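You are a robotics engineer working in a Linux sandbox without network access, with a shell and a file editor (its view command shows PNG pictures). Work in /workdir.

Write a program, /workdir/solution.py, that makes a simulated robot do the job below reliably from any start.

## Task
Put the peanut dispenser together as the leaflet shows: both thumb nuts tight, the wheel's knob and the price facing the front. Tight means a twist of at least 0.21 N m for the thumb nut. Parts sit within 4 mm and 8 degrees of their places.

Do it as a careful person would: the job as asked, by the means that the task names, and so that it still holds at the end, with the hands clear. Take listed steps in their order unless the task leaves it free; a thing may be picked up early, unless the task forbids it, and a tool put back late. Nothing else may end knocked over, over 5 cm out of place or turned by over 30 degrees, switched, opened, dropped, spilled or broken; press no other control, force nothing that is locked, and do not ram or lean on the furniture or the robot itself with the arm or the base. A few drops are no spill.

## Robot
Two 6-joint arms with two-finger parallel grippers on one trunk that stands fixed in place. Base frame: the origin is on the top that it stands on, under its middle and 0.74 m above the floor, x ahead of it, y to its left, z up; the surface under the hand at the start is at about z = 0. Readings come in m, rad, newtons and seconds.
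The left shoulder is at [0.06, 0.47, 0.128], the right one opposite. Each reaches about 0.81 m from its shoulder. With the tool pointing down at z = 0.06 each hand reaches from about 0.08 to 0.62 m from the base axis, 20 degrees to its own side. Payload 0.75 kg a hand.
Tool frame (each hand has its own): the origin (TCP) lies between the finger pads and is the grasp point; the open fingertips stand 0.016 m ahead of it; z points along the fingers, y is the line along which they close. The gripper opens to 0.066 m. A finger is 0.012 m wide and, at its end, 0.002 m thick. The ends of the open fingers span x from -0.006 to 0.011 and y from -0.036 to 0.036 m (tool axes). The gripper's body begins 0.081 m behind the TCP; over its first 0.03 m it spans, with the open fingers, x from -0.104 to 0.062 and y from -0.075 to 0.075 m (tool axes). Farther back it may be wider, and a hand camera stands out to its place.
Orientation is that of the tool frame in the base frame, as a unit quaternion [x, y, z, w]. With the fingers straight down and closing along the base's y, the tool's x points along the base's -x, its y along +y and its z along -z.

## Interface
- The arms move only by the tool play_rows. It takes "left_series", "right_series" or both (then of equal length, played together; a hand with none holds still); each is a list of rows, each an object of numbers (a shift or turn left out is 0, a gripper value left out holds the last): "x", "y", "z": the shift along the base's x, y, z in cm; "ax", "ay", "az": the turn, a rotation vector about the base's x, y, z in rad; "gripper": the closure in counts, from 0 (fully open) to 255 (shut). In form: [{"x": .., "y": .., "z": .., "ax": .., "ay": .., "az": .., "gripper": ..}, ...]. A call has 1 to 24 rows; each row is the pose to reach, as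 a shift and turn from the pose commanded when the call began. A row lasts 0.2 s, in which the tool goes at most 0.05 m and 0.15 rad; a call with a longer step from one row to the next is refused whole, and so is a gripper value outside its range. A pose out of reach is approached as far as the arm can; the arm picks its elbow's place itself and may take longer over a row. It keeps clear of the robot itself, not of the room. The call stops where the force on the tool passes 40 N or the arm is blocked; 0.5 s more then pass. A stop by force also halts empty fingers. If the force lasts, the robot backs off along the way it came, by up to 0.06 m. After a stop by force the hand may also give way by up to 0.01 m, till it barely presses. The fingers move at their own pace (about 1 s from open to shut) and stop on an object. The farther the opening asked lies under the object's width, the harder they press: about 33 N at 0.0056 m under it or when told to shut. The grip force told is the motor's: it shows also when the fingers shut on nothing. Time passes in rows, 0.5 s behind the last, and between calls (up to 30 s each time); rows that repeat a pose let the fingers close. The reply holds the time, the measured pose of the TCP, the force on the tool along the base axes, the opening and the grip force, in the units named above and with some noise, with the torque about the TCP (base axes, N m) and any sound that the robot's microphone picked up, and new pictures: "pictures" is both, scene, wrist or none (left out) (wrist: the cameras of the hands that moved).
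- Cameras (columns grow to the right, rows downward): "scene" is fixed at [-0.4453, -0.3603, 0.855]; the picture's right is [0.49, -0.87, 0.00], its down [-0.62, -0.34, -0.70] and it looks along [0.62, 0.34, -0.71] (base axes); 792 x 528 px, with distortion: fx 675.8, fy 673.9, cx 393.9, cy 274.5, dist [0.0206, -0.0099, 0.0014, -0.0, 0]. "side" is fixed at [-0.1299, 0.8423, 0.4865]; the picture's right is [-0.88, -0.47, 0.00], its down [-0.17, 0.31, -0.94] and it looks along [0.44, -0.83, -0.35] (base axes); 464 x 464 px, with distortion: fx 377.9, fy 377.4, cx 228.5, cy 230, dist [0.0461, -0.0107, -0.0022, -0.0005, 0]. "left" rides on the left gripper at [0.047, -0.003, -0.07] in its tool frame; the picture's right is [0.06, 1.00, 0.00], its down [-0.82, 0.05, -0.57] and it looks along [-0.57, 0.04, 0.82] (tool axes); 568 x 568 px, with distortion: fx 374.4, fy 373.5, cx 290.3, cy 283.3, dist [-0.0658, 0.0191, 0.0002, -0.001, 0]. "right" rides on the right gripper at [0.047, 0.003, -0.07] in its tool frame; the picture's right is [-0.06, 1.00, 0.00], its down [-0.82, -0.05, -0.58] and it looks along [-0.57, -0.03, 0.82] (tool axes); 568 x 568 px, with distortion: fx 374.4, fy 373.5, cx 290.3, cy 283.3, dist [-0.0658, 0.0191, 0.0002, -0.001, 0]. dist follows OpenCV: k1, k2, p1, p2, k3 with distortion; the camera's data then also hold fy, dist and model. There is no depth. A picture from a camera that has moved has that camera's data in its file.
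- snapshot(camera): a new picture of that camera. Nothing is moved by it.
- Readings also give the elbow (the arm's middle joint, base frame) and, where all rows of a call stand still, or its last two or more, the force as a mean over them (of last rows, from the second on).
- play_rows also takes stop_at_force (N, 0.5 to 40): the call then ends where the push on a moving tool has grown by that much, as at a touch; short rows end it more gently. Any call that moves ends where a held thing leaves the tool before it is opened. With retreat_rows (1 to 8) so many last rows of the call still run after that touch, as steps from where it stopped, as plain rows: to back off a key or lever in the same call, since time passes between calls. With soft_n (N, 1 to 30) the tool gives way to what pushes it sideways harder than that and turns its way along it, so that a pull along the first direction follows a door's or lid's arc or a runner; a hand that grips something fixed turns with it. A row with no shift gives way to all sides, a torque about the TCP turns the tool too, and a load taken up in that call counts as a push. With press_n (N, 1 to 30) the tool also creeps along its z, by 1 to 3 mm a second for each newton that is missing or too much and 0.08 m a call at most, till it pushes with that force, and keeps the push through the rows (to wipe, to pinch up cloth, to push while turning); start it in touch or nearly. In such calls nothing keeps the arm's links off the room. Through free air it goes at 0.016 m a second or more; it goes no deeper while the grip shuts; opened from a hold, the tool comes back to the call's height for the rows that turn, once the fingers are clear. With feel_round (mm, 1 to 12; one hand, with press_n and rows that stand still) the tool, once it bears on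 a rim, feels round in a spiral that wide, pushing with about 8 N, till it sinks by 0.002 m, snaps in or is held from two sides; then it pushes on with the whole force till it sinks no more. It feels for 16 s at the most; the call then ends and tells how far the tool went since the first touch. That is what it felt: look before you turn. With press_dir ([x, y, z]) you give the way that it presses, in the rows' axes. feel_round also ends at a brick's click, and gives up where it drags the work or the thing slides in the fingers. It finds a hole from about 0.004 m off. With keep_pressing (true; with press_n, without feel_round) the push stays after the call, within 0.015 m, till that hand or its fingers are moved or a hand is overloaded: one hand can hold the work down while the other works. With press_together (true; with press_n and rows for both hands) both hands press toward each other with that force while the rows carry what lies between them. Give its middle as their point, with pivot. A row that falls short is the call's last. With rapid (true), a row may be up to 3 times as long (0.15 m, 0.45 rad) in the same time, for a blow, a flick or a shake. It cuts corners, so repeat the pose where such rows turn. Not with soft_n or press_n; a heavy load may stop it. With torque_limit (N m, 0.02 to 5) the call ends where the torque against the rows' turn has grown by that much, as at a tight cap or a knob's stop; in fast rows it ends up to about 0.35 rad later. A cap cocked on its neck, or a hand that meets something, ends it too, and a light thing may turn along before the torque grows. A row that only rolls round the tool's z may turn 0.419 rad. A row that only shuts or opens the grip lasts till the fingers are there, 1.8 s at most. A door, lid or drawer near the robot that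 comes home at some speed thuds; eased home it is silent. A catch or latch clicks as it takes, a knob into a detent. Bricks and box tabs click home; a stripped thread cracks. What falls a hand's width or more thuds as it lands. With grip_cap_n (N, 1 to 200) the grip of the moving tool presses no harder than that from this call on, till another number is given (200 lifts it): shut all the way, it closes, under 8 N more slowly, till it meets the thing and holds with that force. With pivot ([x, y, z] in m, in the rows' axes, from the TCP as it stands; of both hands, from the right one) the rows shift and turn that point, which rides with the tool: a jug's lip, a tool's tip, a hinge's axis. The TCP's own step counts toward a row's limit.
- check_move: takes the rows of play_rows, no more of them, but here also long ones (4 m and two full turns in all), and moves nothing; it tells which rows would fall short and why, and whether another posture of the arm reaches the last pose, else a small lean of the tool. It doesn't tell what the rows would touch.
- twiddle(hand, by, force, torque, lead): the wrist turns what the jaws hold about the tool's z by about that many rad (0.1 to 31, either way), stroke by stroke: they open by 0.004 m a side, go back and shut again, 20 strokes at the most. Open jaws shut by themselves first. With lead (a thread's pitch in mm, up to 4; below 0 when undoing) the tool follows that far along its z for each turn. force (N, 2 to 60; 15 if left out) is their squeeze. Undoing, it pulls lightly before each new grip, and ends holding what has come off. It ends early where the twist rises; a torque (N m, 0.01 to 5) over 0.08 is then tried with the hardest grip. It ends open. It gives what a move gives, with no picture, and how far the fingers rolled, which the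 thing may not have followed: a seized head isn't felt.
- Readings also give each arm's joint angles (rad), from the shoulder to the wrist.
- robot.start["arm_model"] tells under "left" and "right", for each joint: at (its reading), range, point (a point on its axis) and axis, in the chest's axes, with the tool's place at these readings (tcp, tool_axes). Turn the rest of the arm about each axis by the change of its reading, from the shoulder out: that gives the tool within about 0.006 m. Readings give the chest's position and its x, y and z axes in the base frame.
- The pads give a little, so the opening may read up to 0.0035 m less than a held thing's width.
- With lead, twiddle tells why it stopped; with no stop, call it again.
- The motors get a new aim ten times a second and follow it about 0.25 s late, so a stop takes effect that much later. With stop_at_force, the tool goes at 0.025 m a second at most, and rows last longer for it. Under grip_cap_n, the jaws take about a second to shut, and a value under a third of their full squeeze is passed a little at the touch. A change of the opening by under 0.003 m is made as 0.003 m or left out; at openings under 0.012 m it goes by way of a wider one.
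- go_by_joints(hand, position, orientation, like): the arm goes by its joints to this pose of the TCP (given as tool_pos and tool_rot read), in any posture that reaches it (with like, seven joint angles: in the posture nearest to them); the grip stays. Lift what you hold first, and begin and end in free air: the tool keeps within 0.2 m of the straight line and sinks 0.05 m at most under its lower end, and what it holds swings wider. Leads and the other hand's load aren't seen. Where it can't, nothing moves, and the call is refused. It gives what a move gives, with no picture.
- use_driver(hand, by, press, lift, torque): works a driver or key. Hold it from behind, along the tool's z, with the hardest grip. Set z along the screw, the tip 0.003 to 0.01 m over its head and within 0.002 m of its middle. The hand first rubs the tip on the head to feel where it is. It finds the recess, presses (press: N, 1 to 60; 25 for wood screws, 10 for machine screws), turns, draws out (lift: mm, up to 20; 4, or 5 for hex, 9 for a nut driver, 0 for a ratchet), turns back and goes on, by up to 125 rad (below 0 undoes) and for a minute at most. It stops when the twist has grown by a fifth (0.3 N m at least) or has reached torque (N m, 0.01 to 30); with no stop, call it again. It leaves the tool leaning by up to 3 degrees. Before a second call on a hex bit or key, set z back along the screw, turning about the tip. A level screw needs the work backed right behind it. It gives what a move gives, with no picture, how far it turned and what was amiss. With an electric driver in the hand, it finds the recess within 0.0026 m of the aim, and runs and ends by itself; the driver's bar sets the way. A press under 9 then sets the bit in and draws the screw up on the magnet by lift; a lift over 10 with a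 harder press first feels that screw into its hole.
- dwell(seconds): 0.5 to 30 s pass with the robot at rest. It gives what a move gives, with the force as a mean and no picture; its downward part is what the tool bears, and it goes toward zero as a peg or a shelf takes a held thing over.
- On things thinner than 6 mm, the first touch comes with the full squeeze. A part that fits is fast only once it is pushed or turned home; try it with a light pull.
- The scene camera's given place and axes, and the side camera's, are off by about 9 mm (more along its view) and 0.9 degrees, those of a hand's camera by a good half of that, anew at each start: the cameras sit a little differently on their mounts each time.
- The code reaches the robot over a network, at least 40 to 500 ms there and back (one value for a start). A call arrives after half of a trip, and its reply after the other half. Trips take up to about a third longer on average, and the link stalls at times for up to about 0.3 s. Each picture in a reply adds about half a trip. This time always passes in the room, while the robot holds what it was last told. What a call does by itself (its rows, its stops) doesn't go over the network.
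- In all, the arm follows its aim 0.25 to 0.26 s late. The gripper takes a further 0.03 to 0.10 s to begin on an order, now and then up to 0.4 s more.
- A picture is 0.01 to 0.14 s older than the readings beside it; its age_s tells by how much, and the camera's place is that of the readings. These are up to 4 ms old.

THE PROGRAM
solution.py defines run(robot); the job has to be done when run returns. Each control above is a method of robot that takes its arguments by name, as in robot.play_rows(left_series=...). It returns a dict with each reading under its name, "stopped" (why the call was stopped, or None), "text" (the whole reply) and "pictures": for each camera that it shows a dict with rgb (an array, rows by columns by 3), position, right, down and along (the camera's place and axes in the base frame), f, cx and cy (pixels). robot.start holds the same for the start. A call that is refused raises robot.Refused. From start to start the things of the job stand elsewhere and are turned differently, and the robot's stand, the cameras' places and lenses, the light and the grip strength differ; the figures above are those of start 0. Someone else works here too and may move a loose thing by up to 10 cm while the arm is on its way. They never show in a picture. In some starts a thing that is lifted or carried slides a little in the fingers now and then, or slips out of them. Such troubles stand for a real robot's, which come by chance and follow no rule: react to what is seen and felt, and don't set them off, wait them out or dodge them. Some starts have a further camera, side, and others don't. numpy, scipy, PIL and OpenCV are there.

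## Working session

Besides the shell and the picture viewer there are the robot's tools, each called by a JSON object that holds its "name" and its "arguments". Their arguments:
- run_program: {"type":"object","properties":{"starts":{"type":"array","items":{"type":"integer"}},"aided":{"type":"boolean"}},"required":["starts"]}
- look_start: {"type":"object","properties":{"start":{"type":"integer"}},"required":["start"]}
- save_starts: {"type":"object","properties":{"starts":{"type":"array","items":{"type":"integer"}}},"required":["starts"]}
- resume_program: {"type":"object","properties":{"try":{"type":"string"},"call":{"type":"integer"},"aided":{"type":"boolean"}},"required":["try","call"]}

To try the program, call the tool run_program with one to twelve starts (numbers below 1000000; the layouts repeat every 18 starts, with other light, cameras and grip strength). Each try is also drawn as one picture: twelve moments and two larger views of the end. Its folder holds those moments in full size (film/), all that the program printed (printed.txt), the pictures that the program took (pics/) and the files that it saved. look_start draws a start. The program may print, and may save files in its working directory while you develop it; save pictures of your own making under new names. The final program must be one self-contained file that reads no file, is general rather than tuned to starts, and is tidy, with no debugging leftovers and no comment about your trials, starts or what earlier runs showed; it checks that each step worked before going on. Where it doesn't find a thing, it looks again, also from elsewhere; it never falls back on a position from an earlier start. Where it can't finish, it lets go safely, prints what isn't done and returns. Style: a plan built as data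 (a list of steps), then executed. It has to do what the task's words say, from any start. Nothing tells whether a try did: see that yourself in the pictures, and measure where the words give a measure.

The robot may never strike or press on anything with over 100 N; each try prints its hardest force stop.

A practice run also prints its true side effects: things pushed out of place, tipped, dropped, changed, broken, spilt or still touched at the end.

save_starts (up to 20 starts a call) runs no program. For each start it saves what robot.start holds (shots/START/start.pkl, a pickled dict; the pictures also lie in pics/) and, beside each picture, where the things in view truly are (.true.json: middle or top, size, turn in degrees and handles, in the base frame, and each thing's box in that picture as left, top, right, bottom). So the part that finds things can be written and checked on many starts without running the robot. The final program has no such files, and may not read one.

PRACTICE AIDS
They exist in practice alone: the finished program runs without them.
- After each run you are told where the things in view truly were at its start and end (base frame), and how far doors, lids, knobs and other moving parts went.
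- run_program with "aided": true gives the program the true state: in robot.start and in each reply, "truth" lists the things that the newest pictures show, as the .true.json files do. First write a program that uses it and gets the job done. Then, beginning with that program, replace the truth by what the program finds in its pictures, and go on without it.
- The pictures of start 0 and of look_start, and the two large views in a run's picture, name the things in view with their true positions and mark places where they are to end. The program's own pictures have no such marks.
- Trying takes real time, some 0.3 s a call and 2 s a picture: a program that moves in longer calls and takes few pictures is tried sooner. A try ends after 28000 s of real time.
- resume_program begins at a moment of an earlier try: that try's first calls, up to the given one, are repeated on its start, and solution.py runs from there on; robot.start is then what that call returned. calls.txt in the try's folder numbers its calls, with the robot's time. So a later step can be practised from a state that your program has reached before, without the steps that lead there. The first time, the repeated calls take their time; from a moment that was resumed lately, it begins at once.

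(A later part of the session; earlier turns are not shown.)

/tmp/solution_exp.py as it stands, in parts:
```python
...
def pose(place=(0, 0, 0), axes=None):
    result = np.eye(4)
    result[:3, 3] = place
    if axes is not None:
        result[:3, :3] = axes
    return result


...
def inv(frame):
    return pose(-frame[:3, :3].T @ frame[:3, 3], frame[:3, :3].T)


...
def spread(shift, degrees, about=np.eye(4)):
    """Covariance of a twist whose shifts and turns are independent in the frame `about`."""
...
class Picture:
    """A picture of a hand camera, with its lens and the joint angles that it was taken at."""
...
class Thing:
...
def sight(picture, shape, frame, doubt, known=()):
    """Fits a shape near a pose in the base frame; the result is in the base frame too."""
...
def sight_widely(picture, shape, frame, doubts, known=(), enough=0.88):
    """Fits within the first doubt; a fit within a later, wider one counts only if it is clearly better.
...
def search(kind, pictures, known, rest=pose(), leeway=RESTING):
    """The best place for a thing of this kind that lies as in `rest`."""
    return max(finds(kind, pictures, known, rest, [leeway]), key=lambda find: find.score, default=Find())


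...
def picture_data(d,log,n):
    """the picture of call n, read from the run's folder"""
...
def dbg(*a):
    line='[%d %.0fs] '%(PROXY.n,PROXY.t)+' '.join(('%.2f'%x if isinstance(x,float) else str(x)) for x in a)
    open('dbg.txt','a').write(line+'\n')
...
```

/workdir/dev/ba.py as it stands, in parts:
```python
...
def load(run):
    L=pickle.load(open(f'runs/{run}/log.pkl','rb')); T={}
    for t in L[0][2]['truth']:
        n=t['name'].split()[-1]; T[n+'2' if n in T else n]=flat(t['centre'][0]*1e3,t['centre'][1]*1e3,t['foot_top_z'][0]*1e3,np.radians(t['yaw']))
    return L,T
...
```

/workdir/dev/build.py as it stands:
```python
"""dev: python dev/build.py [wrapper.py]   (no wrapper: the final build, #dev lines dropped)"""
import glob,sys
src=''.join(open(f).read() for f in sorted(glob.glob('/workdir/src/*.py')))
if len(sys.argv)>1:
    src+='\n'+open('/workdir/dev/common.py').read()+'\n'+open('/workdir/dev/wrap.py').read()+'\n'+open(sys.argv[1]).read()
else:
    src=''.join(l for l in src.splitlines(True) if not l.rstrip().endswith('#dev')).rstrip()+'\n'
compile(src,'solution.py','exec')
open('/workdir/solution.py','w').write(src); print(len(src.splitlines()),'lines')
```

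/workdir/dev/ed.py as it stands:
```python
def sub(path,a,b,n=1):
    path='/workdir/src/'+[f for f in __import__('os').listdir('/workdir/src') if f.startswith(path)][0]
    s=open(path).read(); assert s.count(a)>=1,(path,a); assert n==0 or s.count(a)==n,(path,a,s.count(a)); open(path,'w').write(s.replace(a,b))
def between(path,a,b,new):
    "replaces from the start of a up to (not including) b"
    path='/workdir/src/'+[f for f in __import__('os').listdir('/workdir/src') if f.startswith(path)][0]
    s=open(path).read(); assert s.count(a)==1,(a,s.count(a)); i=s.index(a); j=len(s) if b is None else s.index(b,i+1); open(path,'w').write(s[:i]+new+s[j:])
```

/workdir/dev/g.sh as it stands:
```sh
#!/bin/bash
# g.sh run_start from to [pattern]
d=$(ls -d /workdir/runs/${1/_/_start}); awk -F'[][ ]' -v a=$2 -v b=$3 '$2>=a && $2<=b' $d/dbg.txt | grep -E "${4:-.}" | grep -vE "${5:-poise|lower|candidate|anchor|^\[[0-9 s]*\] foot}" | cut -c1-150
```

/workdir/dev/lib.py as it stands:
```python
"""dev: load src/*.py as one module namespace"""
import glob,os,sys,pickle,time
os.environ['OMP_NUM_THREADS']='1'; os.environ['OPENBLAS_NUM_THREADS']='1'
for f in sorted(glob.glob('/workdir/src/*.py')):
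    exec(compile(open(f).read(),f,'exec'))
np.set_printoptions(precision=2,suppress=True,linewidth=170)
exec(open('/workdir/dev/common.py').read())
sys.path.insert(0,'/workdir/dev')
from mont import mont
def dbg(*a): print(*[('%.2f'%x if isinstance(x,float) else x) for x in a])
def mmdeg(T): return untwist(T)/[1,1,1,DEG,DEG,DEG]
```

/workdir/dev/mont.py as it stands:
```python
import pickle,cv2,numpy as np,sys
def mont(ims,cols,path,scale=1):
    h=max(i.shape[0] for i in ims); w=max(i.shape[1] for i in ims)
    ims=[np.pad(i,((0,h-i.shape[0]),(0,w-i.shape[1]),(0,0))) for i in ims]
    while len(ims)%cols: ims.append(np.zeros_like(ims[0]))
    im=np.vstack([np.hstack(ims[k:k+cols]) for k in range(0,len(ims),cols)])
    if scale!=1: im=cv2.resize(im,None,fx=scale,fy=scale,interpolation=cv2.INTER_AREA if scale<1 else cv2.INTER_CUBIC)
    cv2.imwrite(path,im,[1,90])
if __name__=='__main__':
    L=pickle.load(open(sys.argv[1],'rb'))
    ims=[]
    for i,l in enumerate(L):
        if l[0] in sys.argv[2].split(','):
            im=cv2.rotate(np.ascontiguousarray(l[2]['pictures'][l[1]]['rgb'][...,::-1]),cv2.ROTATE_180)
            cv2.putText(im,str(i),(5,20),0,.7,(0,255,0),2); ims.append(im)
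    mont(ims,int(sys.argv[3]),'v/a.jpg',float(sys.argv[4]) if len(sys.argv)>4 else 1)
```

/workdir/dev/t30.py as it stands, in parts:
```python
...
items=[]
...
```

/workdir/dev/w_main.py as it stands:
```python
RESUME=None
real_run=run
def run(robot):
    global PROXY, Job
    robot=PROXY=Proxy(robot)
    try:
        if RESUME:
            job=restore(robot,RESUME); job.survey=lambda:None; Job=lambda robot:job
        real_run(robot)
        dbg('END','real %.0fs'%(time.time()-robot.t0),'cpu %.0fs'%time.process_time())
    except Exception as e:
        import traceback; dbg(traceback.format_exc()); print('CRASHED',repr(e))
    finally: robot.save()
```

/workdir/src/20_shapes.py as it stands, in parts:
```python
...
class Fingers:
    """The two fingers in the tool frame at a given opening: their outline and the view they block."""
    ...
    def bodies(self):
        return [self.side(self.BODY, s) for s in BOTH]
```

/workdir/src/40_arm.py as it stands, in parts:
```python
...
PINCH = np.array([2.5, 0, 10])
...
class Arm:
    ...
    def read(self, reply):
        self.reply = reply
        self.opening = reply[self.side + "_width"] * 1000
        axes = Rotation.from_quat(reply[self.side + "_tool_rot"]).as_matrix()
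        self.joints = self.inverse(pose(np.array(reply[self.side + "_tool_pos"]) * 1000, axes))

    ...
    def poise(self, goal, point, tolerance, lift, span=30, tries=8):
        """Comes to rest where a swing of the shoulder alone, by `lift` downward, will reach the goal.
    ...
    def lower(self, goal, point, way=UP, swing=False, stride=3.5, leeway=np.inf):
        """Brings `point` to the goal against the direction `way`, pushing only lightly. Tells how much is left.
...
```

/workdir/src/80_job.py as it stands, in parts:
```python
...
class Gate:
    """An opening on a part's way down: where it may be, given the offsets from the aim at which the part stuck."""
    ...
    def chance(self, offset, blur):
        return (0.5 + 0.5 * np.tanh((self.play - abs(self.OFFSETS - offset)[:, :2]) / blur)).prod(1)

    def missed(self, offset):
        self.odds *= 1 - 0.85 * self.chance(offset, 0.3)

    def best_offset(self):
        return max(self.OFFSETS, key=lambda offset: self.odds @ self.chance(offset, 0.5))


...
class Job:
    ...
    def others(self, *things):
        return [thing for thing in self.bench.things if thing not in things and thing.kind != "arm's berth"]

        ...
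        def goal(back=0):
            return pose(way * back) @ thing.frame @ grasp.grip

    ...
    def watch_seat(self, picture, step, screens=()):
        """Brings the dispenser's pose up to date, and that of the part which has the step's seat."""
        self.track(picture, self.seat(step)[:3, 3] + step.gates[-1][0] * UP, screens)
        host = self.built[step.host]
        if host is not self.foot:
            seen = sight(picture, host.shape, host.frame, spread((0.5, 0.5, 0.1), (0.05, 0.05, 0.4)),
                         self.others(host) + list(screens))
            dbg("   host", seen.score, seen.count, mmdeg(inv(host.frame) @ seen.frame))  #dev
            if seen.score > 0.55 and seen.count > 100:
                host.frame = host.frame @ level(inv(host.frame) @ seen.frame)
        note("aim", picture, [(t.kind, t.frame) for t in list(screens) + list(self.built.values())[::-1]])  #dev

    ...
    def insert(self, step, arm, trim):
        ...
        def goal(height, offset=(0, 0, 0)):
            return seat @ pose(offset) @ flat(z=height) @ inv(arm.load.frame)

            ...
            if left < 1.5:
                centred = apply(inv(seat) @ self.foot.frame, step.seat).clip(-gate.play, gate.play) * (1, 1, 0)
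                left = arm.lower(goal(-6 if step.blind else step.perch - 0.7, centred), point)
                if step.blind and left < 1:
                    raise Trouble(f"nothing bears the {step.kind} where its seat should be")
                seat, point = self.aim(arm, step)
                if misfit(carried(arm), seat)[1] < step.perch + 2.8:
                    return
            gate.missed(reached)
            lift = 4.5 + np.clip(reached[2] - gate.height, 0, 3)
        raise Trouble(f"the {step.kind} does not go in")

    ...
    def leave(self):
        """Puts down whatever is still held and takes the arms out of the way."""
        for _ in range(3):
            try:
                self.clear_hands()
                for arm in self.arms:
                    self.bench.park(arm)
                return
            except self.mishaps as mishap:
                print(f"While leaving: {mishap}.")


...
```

```bash
cd /workdir && dev/g.sh 029_78 615 645 "gripped|in hand|take|FETCH" XXX | cut -c1-150;  dev/g.sh 029_78 955 1005 "gripped|in hand|take|FETCH|at " XXX | cut -c1-150; for d in runs/029_start*; do grep -a -A400 "FETCH spout" $d/dbg.txt | grep -a -E "gripped|in hand|ATTEMPT spout|placed spout" | awk '/gripped/&&!g{print;g=1} /in hand/&&!h{print;h=1} /ATTEMPT spout/{a=$0} /placed spout/{print a; print; exit}' | cut -c1-130; echo; done; grep -n "def clearance" -A16 src/60_world.py
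```

```text
[619 1183s] FETCH spout spout right tilt 10 [0.64] None
[622 1187s] take spout 0.61 [ 0.87 -0.38  0.46 -0.31 -0.23  0.71]
[627 1193s] take spout 0.54 [-0.51  0.08 -0.26  0.02  0.3   0.04]
[635 1204s] gripped 55.10 32.60 [ 1.7   0.   -4.02 -0.    0.01 -0.  ]
[641 1213s]    in hand 0.50 746 [ 0.71 -0.06 -1.57 -0.09  0.21  0.17]
[955 1591s] FETCH spout spout right tilt 0 [0.48] None
[959 1605s] take spout 0.59 [ 0.34 -0.08  0.42  0.08 -0.52  0.31]
[968 1616s] take spout 0.54 [-0.34  0.03  0.41  0.23  0.26 -0.22]
[977 1627s] gripped 55.10 33.20 [ 1.57 -0.   -3.75  0.   -0.    0.  ]
[986 1652s]    in hand 0.55 706 [ 0.27 -0.05 -0.05  0.82 -0.04  0.25]
[986 1652s]    at [-1.52  2.47 57.95 -0.22  0.12 -0.33]
[992 1658s]    in hand 0.54 710 [-0.01 -0.   -0.07  0.09 -0.17  0.  ]
[992 1658s]    at [ 0.34 -0.39 30.39 -0.23  0.46 -0.12]
[998 1665s]    in hand 0.53 706 [ 0.02  0.01 -0.01  0.01  0.04  0.03]
[998 1665s]    at [-0.22  0.16  7.98 -0.69 -0.7  -0.09]
[710 1140s] gripped 55.20 31.20 [0.19 0.   0.25 0.   0.   0.  ]
[716 1152s]    in hand 0.50 740 [-1.37 -0.22  2.73  0.73 -0.69 -0.05]
[735 1173s] ATTEMPT spout [0. 0.] [ 0.69 -0.94  0.56] 0.06 q2 1.40
[745 1184s] placed spout 0.52 727 0.22 0.16 [ 0.23 -0.01 -0.04  0.29 -0.12 -0.05]

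[646 1159s] gripped 55.30 32.90 [ 0.43 -0.   -1.47  0.    0.01 -0.  ]
[651 1168s]    in hand 0.48 740 [ 0.2  -0.02 -0.01  0.52 -0.17 -0.51]
[671 1190s] ATTEMPT spout [0. 0.] [ 0.53 -0.26  0.72] 0.22 q2 1.60
[681 1201s] placed spout 0.48 736 0.56 0.25 [-0.05 -0.44 -0.06  0.24 -0.41 -0.22]

[571 1112s] gripped 55.20 30.20 [-0.3   0.   -1.28  0.   -0.   -0.  ]
[578 1130s]    in hand 0.64 637 [-0.36 -0.05  0.07  0.12 -0.12 -0.26]
[589 1145s] ATTEMPT spout [0. 0.] [ 0.26  0.2  -0.19] -0.69 q2 1.49
[597 1155s] placed spout 0.68 732 0.55 -0.76 [-0.26  0.5  -0.91  0.15 -0.16  0.04]

[573 1028s] gripped 54.90 27.80 [ 0.95  0.    0.22  0.   -0.   -0.  ]
[579 1041s]    in hand 0.59 750 [ 0.24 -0.06  0.03  0.43  0.04 -0.08]
[593 1056s] ATTEMPT spout [0. 0.] [-0.08 -0.74  0.92] 0.42 q2 1.48
[601 1065s] placed spout 0.68 732 0.49 -0.54 [-0.31  0.44 -0.64  0.18 -0.04 -0.05]

[712 1344s] gripped 55.30 23.90 [-0.64 -0.   -0.5  -0.    0.   -0.  ]
[718 1357s]    in hand 0.60 723 [-0.25 -0.13 -0.26 -0.27 -0.41 -0.18]
[736 1379s] ATTEMPT spout [0. 0.] [ 0.33 -0.2  -0.45] -0.95 q2 1.43
[743 1386s] placed spout 0.65 743 0.55 -0.59 [ 0.7  -0.04 -0.79  0.02 -0.4  -0.41]

[635 1204s] gripped 55.10 32.60 [ 1.7   0.   -4.02 -0.    0.01 -0.  ]
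[641 1213s]    in hand 0.50 746 [ 0.71 -0.06 -1.57 -0.09  0.21  0.17]
[1003 1671s] ATTEMPT spout [0. 0.] [-0.29 -0.02  0.28] -0.22 q2 1.47
[1013 1682s] placed spout 0.59 732 0.71 -0.08 [ 0.55  0.57 -0.24  0.26 -0.08 -0.16]

[543 1074s] gripped 54.90 29.00 [ 0.24 -0.    0.61 -0.    0.01 -0.  ]
[549 1087s]    in hand 0.62 720 [-0.27 -0.15 -0.38 -0.76 -0.17 -0.42]
[578 1126s] ATTEMPT spout [ 0.25 -0.5 ] [ 0.55 -0.15 -0.34] -0.84 q2 1.41
[585 1134s] placed spout 0.72 726 0.62 -0.70 [ 0.79 -0.23 -1.09  0.16 -0.66 -0.27]

[601 1123s] gripped 55.00 33.10 [-1.18  0.   -0.72 -0.   -0.   -0.  ]
[607 1135s]    in hand 0.61 635 [-0.3   0.04 -0.42  0.28  0.42  0.18]
[633 1169s] ATTEMPT spout [0. 0.] [ 0.38 -0.54 -0.42] -0.92 q2 1.56
[640 1177s] placed spout 0.75 608 0.11 -0.35 [ 0.02  0.17 -0.54  0.19 -0.2   0.07]

[589 1121s] gripped 55.10 26.80 [ 0.58 -0.   -0.04 -0.    0.01  0.  ]
[595 1134s]    in hand 0.57 736 [ 0.22 -0.05  0.22 -0.18 -0.29  0.07]
[614 1158s] ATTEMPT spout [0. 0.] [ 0.78 -0.46  0.01] -0.49 q2 1.42
[622 1168s] placed spout 0.61 736 0.15 -0.21 [ 0.06  0.1  -0.52  0.11 -0.52  0.17]

[616 1262s] gripped 55.20 32.50 [-0.08 -0.    0.29  0.    0.    0.  ]
[621 1272s]    in hand 0.61 635 [-0.29 -0.02 -0.16  0.15  0.17  0.26]
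[643 1306s] ATTEMPT spout [0. 0.] [-0.36 -0.14  0.75] 0.25 q2 1.41
[651 1317s] placed spout 0.76 628 0.30 -0.86 [ 0.16 -0.22 -0.92  0.07  0.05  0.28]

[676 1462s] gripped 55.20 32.90 [ 0.88  0.   -1.87 -0.   -0.01  0.  ]
[683 1481s]    in hand 0.61 611 [-0.16 -0.1  -1.43 -0.04 -0.03  0.25]
[698 1504s] ATTEMPT spout [0. 0.] [-0.41 -0.15  0.94] 0.44 q2 1.43
[706 1515s] placed spout 0.77 648 0.19 -0.70 [-0.01 -0.14 -0.81  0.12 -0.11 -0.27]

[755 1297s] gripped 55.10 23.00 [ 0.87  0.   -0.11 -0.    0.    0.  ]
[762 1315s]    in hand 0.58 697 [ 0.17 -0.07 -0.3   0.08 -0.6   0.17]
[775 1330s] ATTEMPT spout [0. 0.] [ 0.04  0.07 -0.48] -0.98 q2 1.63
[782 1338s] placed spout 0.66 764 0.28 -0.77 [ 0.12  0.28 -0.99  0.01 -0.44 -0.56]

113:    def clearance(self, arm, frame, opening, way=UP, ignore=()):
114-        """The least gaps that the fingertips and the rest of the arm leave on their way to this tool pose."""
115-        gaps = self.gaps(np.array([arm.spheres(pose(way * z) @ frame, opening) for z in (0, 20, 40, HOVER)]), ignore)
116-        return gaps[:, :TIPS].min(), gaps[:, TIPS:].min()
117-
118-    def route(self, arm, goal):
119-        """Joint angles that lead the arm to the joint angles `goal` on a short way that keeps well clear of all."""
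120-        def room(joints):
121-            return self.room(arm, [arm.tool(q) for q in joints], arm.opening, arm.load)
122-
123-        def length(steps):
124-            return norm(steps * (450, 450, 350, 150, 200, 60), axis=-1)
125-
126-        def cost(a, b):
127-            joints = np.linspace(a, b, 2 + int(length(b - a) / 15))
128-            gaps = room(joints)
129-            least = np.min([gap - 2 + 0.1 * length(joints - end) for end, gap in ends], axis=0).clip(max=5)
```

```bash
cd /workdir && dev/g.sh 029_78 622 637 "." XXX | cut -c1-190; sed -n '/def take(/,/def release/p' src/80_job.py; cat > dev/grips.py <<'E'
import sys,glob,re,collections,numpy as np
np.set_printoptions(precision=2,suppress=True,linewidth=170)
by=collections.defaultdict(list)
for run in sys.argv[1:]:
    for d in sorted(glob.glob('/workdir/runs/%s_start*'%run)):
        for l in open(d+'/dbg.txt'):
            m=re.search(r'FETCH .*? (\w+) (left|right) tilt',l)
            if m: step=m.group(1)
            m=re.search(r'gripped \S+ \S+ \[(.*?)\]',l)
            if m: by[step].append([float(x) for x in m.group(1).split()])
for k,v in by.items():
    v=np.array(v); print('%-8s'%k,len(v),'x',np.percentile(v[:,0],[0,10,50,90,100]),'z',np.percentile(v[:,2],[0,10,50,90,100]))
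E
python dev/grips.py 029 028 026
```

```text
[622 1187s] take spout 0.61 [ 0.87 -0.38  0.46 -0.31 -0.23  0.71]
[622 1187s]       poise [-0.75  0.   26.37 -0.53] 51.21 [  -0.     36.57  110.09    0.   -147.25   -0.  ] [0. 0. 0. 0. 0. 0.]
[623 1189s]       poise [-0.05  0.   -1.41 -0.59] -0.84 [-0.    1.97 -5.9   0.    0.   -0.  ] [ 0.  3. -7.  0.  0.  0.]
[624 1190s]       poise [-0.09  0.   -2.37 -0.69] -5.41 [-0.   -4.03 -9.9   0.    0.   -0.  ] [ 0.  3. -7.  0.  0.  1.]
[625 1192s]       poise [-0.04  0.   -0.95 -0.66] -1.60 [-0.   -0.57 -3.96  0.    0.   -0.  ] [ 0.  3. -7.  0. -0.  3.]
[626 1193s]       poise [-0.01  0.   -0.77 -0.67] 0.34 [-0.    2.52 -0.    0.    0.   -0.  ] [ 0.  3. -7.  0. -0.  5.]
[627 1193s] take spout 0.54 [-0.51  0.08 -0.26  0.02  0.3   0.04]
[627 1193s]       poise [-0.08  0.   -0.48 -0.69] 0.60 [-0.    2.28 -0.    0.    0.   -0.  ] [ 0.  3. -7.  0. -0.  5.]
[628 1194s]       lower 6.78 [-0.71 -0.71] [ -0.    12.96  -3.43   0.     0.   -23.28] [-9.2, -9.5, -0.8]
[629 1196s]       lower -1.51 [0.16 0.35] [ 0.   10.67  0.    0.    0.   -0.  ] [-7.2, -8.1, 0.1]
[629 1196s]       poise [ 0.3  -0.    4.84 -0.1 ] -0.51 [  0.   -10.91  19.99   0.   -27.84  -0.  ] [ 0.  3. -7.  0. -0.  5.]
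[630 1197s]       poise [0.05 0.   0.77 0.01] 2.77 [0.   3.19 3.16 0.   0.   0.  ] [ 0.  3. -1.  0.  1.  5.]
[631 1198s]       poise [ 0.4  -0.    2.01  0.02] -1.44 [ 0.   -7.45  8.28  0.    0.    0.  ] [ 0.  2. -1.  0.  1.  5.]
[632 1200s]       poise [0.06 0.   1.84 0.03] 1.33 [ 0.   -2.01  7.6   0.    0.    0.  ] [0. 2. 2. 0. 2. 5.]
[633 1201s]       poise [0.38 0.   0.03 0.05] 0.78 [0.   1.35 0.   0.   0.   0.  ] [0. 2. 2. 0. 2. 5.]
[634 1202s]       lower -4.28 [0.43 1.01] [0.   6.37 0.   0.   0.   0.  ] [-3.3, -3.4, 1.5]
[635 1204s] gripped 55.10 32.60 [ 1.7   0.   -4.02 -0.    0.01 -0.  ]
[637 1207s]    route 272.75 36.53 21.34 21.34
    def take(self, thing, grasp, wanted):
        """Picks the thing up. A symmetric one then counts as held in the `wanted` grasp, which looks the same."""
        def goal(back=0):
            return pose(way * back) @ thing.frame @ grasp.grip

        arm, way, opening = grasp.arm, approach(thing.frame, grasp.grip), grasp.hold.width + TAKING
        arm.grip(min(opening, arm.opening))
        self.bench.travel(arm, arm.joints_for(goal(HOVER)))
        arm.grip(opening)
        clear = min(HOVER, ((thing.cloud - apply(goal(), PINCH)) @ way).max() + 9)
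        for _ in range(2):
            self.watch(arm, thing)
            if self.bench.clearance(arm, goal(), opening, way, [thing])[1] < 0:
                raise Trouble(f"the {thing.kind} lies too close to something for this grasp")
            arm.poise(goal(clear), PINCH, 0.8, 3)
        if arm.lower(goal(4), PINCH, way, stride=6) > 3:
            raise Trouble(f"the fingers do not get round the {thing.kind}")
        arm.poise(goal(), PINCH, 0.6, 3, tries=6)
        arm.lower(goal(), PINCH, swing=True)
        offset = untwist(inv(arm.tool()) @ goal()) * (1, 0, 1, 0, 1, 0)
        arm.grip(0)
        dbg("gripped", arm.opening, arm.reply[arm.side + "_grip_force"], offset)  #dev
        if not arm.holds(grasp.hold.width):
            raise Trouble(f"the fingers missed the {thing.kind}")
        self.lose(thing)
        arm.hold, arm.grasped = grasp.hold, twist(offset) @ inv(wanted.grip)
        arm.load, arm.origin = Thing(thing.kind, arm.grasped), arm.tool() @ arm.grasped
        self.bench.withdraw(arm, (12, 45))

    def release(self, arm):
dish     41 x [-1.77 -0.74  0.06  1.24  1.96] z [-4.27 -2.74 -0.44  0.2   0.45]
cup      27 x [-1.05 -0.77  0.05  0.82  0.9 ] z [-2.25 -1.57 -0.58  0.08  0.55]
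bridge   24 x [-1.15 -0.76  0.03  1.06  2.8 ] z [-2.61 -2.39 -0.31  0.29  0.84]
nut      48 x [-1.77 -1.05 -0.12  1.22  2.14] z [-2.51 -2.08 -0.58  0.26  0.59]
spout    26 x [-1.69 -1.08  0.17  0.94  1.7 ] z [-4.02 -2.12 -0.62  0.23  0.61]
housing  25 x [-2.48 -0.94 -0.04  0.38  2.29] z [-1.9  -1.26 -0.36  0.53  0.61]
wheel    27 x [-1.38 -0.93 -0.05  0.72  2.18] z [-2.15 -1.32 -0.07  0.29  0.66]
hopper   28 x [-1.27 -0.66  0.24  1.29  1.69] z [-3.84 -1.8  -0.27  0.45  0.58]
lid      26 x [-0.72 -0.43  0.24  0.85  2.51] z [-2.46 -1.68 -0.38  0.64  1.13]
plate    24 x [-1.14 -0.24  0.41  1.1   2.34] z [-2.06 -1.19 -0.14  0.46  0.75]
```

```bash
cd /workdir && cat > /tmp/e.py <<'E'
exec(open('dev/ed.py').read())
sub('80','''        arm.poise(goal(), PINCH, 0.6, 3, tries=6)
        arm.lower(goal(), PINCH, swing=True)
''','''        for _ in range(3):
            arm.poise(goal(), PINCH, 0.6, 3, tries=6)
            if arm.lower(goal(), PINCH, swing=True) > -2:
                break
''')
sub('80','''        if host is not self.foot:
            seen = sight(picture, host.shape, host.frame, spread((0.5, 0.5, 0.1), (0.05, 0.05, 0.4)),
                         self.others(host) + list(screens))
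''','''        if host is not self.foot and not (step.blind and screens):
            doubts = [spread((shift, shift, 0.1), (0.05, 0.05, 0.4)) for shift in ((0.5,) if screens else (0.5, 2))]
            seen = sight_widely(picture, host.shape, host.frame, doubts, self.others(host) + list(screens))
''')
sub('80','''    def missed(self, offset):
        self.odds *= 1 - 0.85 * self.chance(offset, 0.3)
''','''    def missed(self, aimed, reached):
        self.odds *= (1 - 0.35 * self.chance(aimed, 0.5)) * (1 - 0.85 * self.chance(reached, 0.3))
''')
sub('80','gate.missed(reached)','gate.missed(offset, reached)')
E
python /tmp/e.py && python - <<'E'
exec(open('/workdir/dev/lib.py').read())
for reached in ([0,0,0],[-1.7,.6,0]):
    g=Gate(8,.8); out=[]
    for i in range(14):
        o=g.best_offset(); out.append(tuple(o[:2].tolist())); g.missed(o,o+reached)
    print(out)
E
grep -n "CHECKPOINT" runs/029_start84/dbg.txt runs/029_start78/dbg.txt | cut -c1-140
```

```text
[(0.0, 0.0), (0.0, 0.0), (-0.75, -0.25), (1.0, 0.25), (-0.25, 1.25), (0.25, -1.25), (-1.5, 0.25), (1.25, -0.75), (1.0, 1.25), (-1.0, -1.25), (-1.0, 1.25), (1.75, 0.25), (0.5, -1.75), (-1.75, -0.75)]
[(0.0, 0.0), (0.0, 0.0), (0.0, 0.0), (0.0, 0.0), (0.25, 0.0), (0.25, 0.0), (0.25, -0.25), (0.25, 0.0), (0.25, -0.5), (0.5, 0.5), (0.25, -0.75), (0.5, 0.75), (0.25, -1.0), (0.75, 0.75)]
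runs/029_start84/dbg.txt:150:[50 108s] CHECKPOINT 0 dish call 50 real 183s cpu 25s
runs/029_start84/dbg.txt:304:[184 329s] CHECKPOINT 1 cup call 184 real 405s cpu 33s
runs/029_start84/dbg.txt:383:[242 404s] CHECKPOINT 2 bridge call 242 real 494s cpu 36s
runs/029_start84/dbg.txt:546:[378 588s] CHECKPOINT 3 left nut call 378 real 697s cpu 41s
runs/029_start84/dbg.txt:686:[566 940s] CHECKPOINT 4 right nut call 566 real 1084s cpu 46s
runs/029_start84/dbg.txt:808:[732 1263s] CHECKPOINT 5 spout call 732 real 1457s cpu 50s
runs/029_start84/dbg.txt:877:[782 1338s] CHECKPOINT 6 housing call 782 real 1538s cpu 54s
runs/029_start84/dbg.txt:940:[832 1410s] CHECKPOINT 7 wheel call 832 real 1619s cpu 58s
runs/029_start84/dbg.txt:1014:[887 1488s] CHECKPOINT 8 hopper call 887 real 1707s cpu 63s
runs/029_start84/dbg.txt:1482:[1211 1951s] CHECKPOINT 9 hopper call 1211 real 2337s cpu 119s
runs/029_start84/dbg.txt:1823:[1445 2287s] CHECKPOINT 10 lid call 1445 real 2778s cpu 163s
runs/029_start84/dbg.txt:1881:[1491 2371s] CHECKPOINT 11 plate call 1491 real 2871s cpu 170s
runs/029_start78/dbg.txt:150:[50 108s] CHECKPOINT 0 dish call 50 real 181s cpu 24s
runs/029_start78/dbg.txt:193:[92 215s] CHECKPOINT 1 dish call 92 real 289s cpu 33s
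runs/029_start78/dbg.txt:316:[171 365s] CHECKPOINT 2 cup call 171 real 457s cpu 57s
runs/029_start78/dbg.txt:383:[222 452s] CHECKPOINT 3 bridge call 222 real 547s cpu 60s
runs/029_start78/dbg.txt:510:[315 572s] CHECKPOINT 4 left nut call 315 real 678s cpu 67s
runs/029_start78/dbg.txt:625:[471 895s] CHECKPOINT 5 right nut call 471 real 1023s cpu 72s
runs/029_start78/dbg.txt:736:[619 1183s] CHECKPOINT 6 spout call 619 real 1347s cpu 76s
runs/029_start78/dbg.txt:1216:[955 1591s] CHECKPOINT 7 spout call 955 real 2031s cpu 92s
runs/029_start78/dbg.txt:1292:[1013 1682s] CHECKPOINT 8 housing call 1013 real 2142s cpu 97s
runs/029_start78/dbg.txt:1370:[1080 1780s] CHECKPOINT 9 wheel call 1080 real 2257s cpu 106s
runs/029_start78/dbg.txt:1460:[1154 1881s] CHECKPOINT 10 hopper call 1154 real 2354s cpu 110s
runs/029_start78/dbg.txt:1562:[1237 1999s] CHECKPOINT 11 lid call 1237 real 2479s cpu 115s
runs/029_start78/dbg.txt:1629:[1291 2089s] CHECKPOINT 12 plate call 1291 real 2572s cpu 121s
```

```bash
cd /workdir && cat > dev/t_host.py <<'E'
exec(open('/workdir/dev/lib.py').read())
class A:
    joints=None; mount=pose()
    @staticmethod
    def tool(q): return pose()
for run in sys.argv[1:]:
  for d in sorted(glob.glob('/workdir/runs/%s*'%run)):
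    log,notes=pickle.load(open(d+'/log.pkl','rb'))
    for x in notes:
        kinds=[k for k,f in x[4]]
        if x[0]=='aim' and kinds[0] in('wheel','hopper') and len(set(kinds))==len(kinds)-1:
            # rehearsal or held: tell by the log
            n=x[1]
            txt=[l for l in open(d+'/dbg.txt') if l.startswith('[%d '%n)]
            if any('in hand' in l for l in txt): continue
            p=Picture(picture_data(d,log,n),A)
            for body in Fingers(66).bodies(): pass
            things=[Thing(k,f) for k,f in x[4]]
            host=next(t for t in things if t.kind==('housing' if kinds[0]=='wheel' else 'hopper'))
            doubts=[spread((s,s,.1),(.05,.05,.4)) for s in (.5,2)]
            others=[t for t in things if t is not host]
            a=sight(p,host.shape,host.frame,doubts[0],others); b=sight_widely(p,host.shape,host.frame,doubts,others)
            print(d[-11:],n,host.kind,'%.2f %.2f'%(a.score,b.score),mmdeg(inv(host.frame)@b.frame))
E
python dev/t_host.py 029 2>&1 | tail -30
```

```text
029_start73 911 housing 0.75 0.75 [ 0.    0.    0.    0.   -0.04 -0.03]
029_start73 962 hopper 0.57 0.57 [-0.   -0.   -0.03  0.09  0.01  0.  ]
029_start74 785 housing 0.69 0.69 [-0.    0.01 -0.02  0.   -0.09 -0.  ]
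029_start74 829 hopper 0.58 0.58 [ 0.03 -0.01 -0.01  0.03 -0.01 -0.03]
029_start75 714 housing 0.88 0.88 [-0.   -0.01 -0.01 -0.   -0.02  0.02]
029_start75 768 hopper 0.66 0.66 [ 0.    0.01 -0.02 -0.04  0.05  0.  ]
029_start76 694 housing 0.90 0.90 [-0.    0.   -0.05  0.    0.   -0.01]
029_start76 746 hopper 0.71 0.71 [-0.01 -0.   -0.02 -0.    0.04  0.  ]
029_start77 846 housing 0.89 0.89 [ 0.    0.   -0.05  0.   -0.01 -0.01]
029_start77 945 hopper 0.82 0.82 [-0.    0.   -0.    0.01  0.07 -0.  ]
029_start78 1156 housing 0.80 0.80 [-0.   -0.    0.04 -0.    0.07  0.02]
029_start78 1242 hopper 0.64 0.64 [ 0.01 -0.01 -0.01  0.01  0.01 -0.  ]
029_start79 679 housing 0.88 0.88 [ 0.   -0.   -0.03  0.   -0.02  0.  ]
029_start79 722 hopper 0.85 0.85 [-0.   -0.   -0.   -0.01  0.04 -0.  ]
029_start80 747 housing 0.86 0.86 [ 0.   -0.   -0.05  0.    0.02  0.04]
029_start80 796 hopper 0.81 0.81 [-0.    0.   -0.03  0.09  0.01  0.  ]
029_start81 719 housing 0.83 0.83 [ 0.    0.   -0.04  0.   -0.01 -0.02]
029_start81 784 hopper 0.50 0.50 [ 0.01 -0.02 -0.05  0.11  0.05 -0.01]
029_start82 762 housing 0.88 0.88 [ 0.   -0.   -0.04  0.   -0.03  0.01]
029_start82 810 hopper 0.59 0.59 [-0.    0.01  0.03 -0.11  0.05  0.  ]
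029_start83 829 housing 0.88 0.88 [ 0.   -0.   -0.06  0.   -0.    0.  ]
029_start83 902 hopper 0.67 0.67 [-0.01  0.02  0.05 -0.11 -0.   -0.  ]
029_start84 889 housing 0.83 0.83 [-0.    0.   -0.05  0.   -0.03 -0.02]
029_start84 1214 housing 0.71 0.88 [ 0.02  3.28 -0.01  0.   -0.09  0.13]
029_start84 1448 hopper 0.77 0.77 [ 0.    0.    0.01  0.01 -0.06  0.  ]
```

```bash
cd /workdir && cp -r src backup/src_030 && python dev/build.py dev/w_main.py && python -c "import ast;ast.parse(open('solution.py').read())"
```

```text
2162 lines
```

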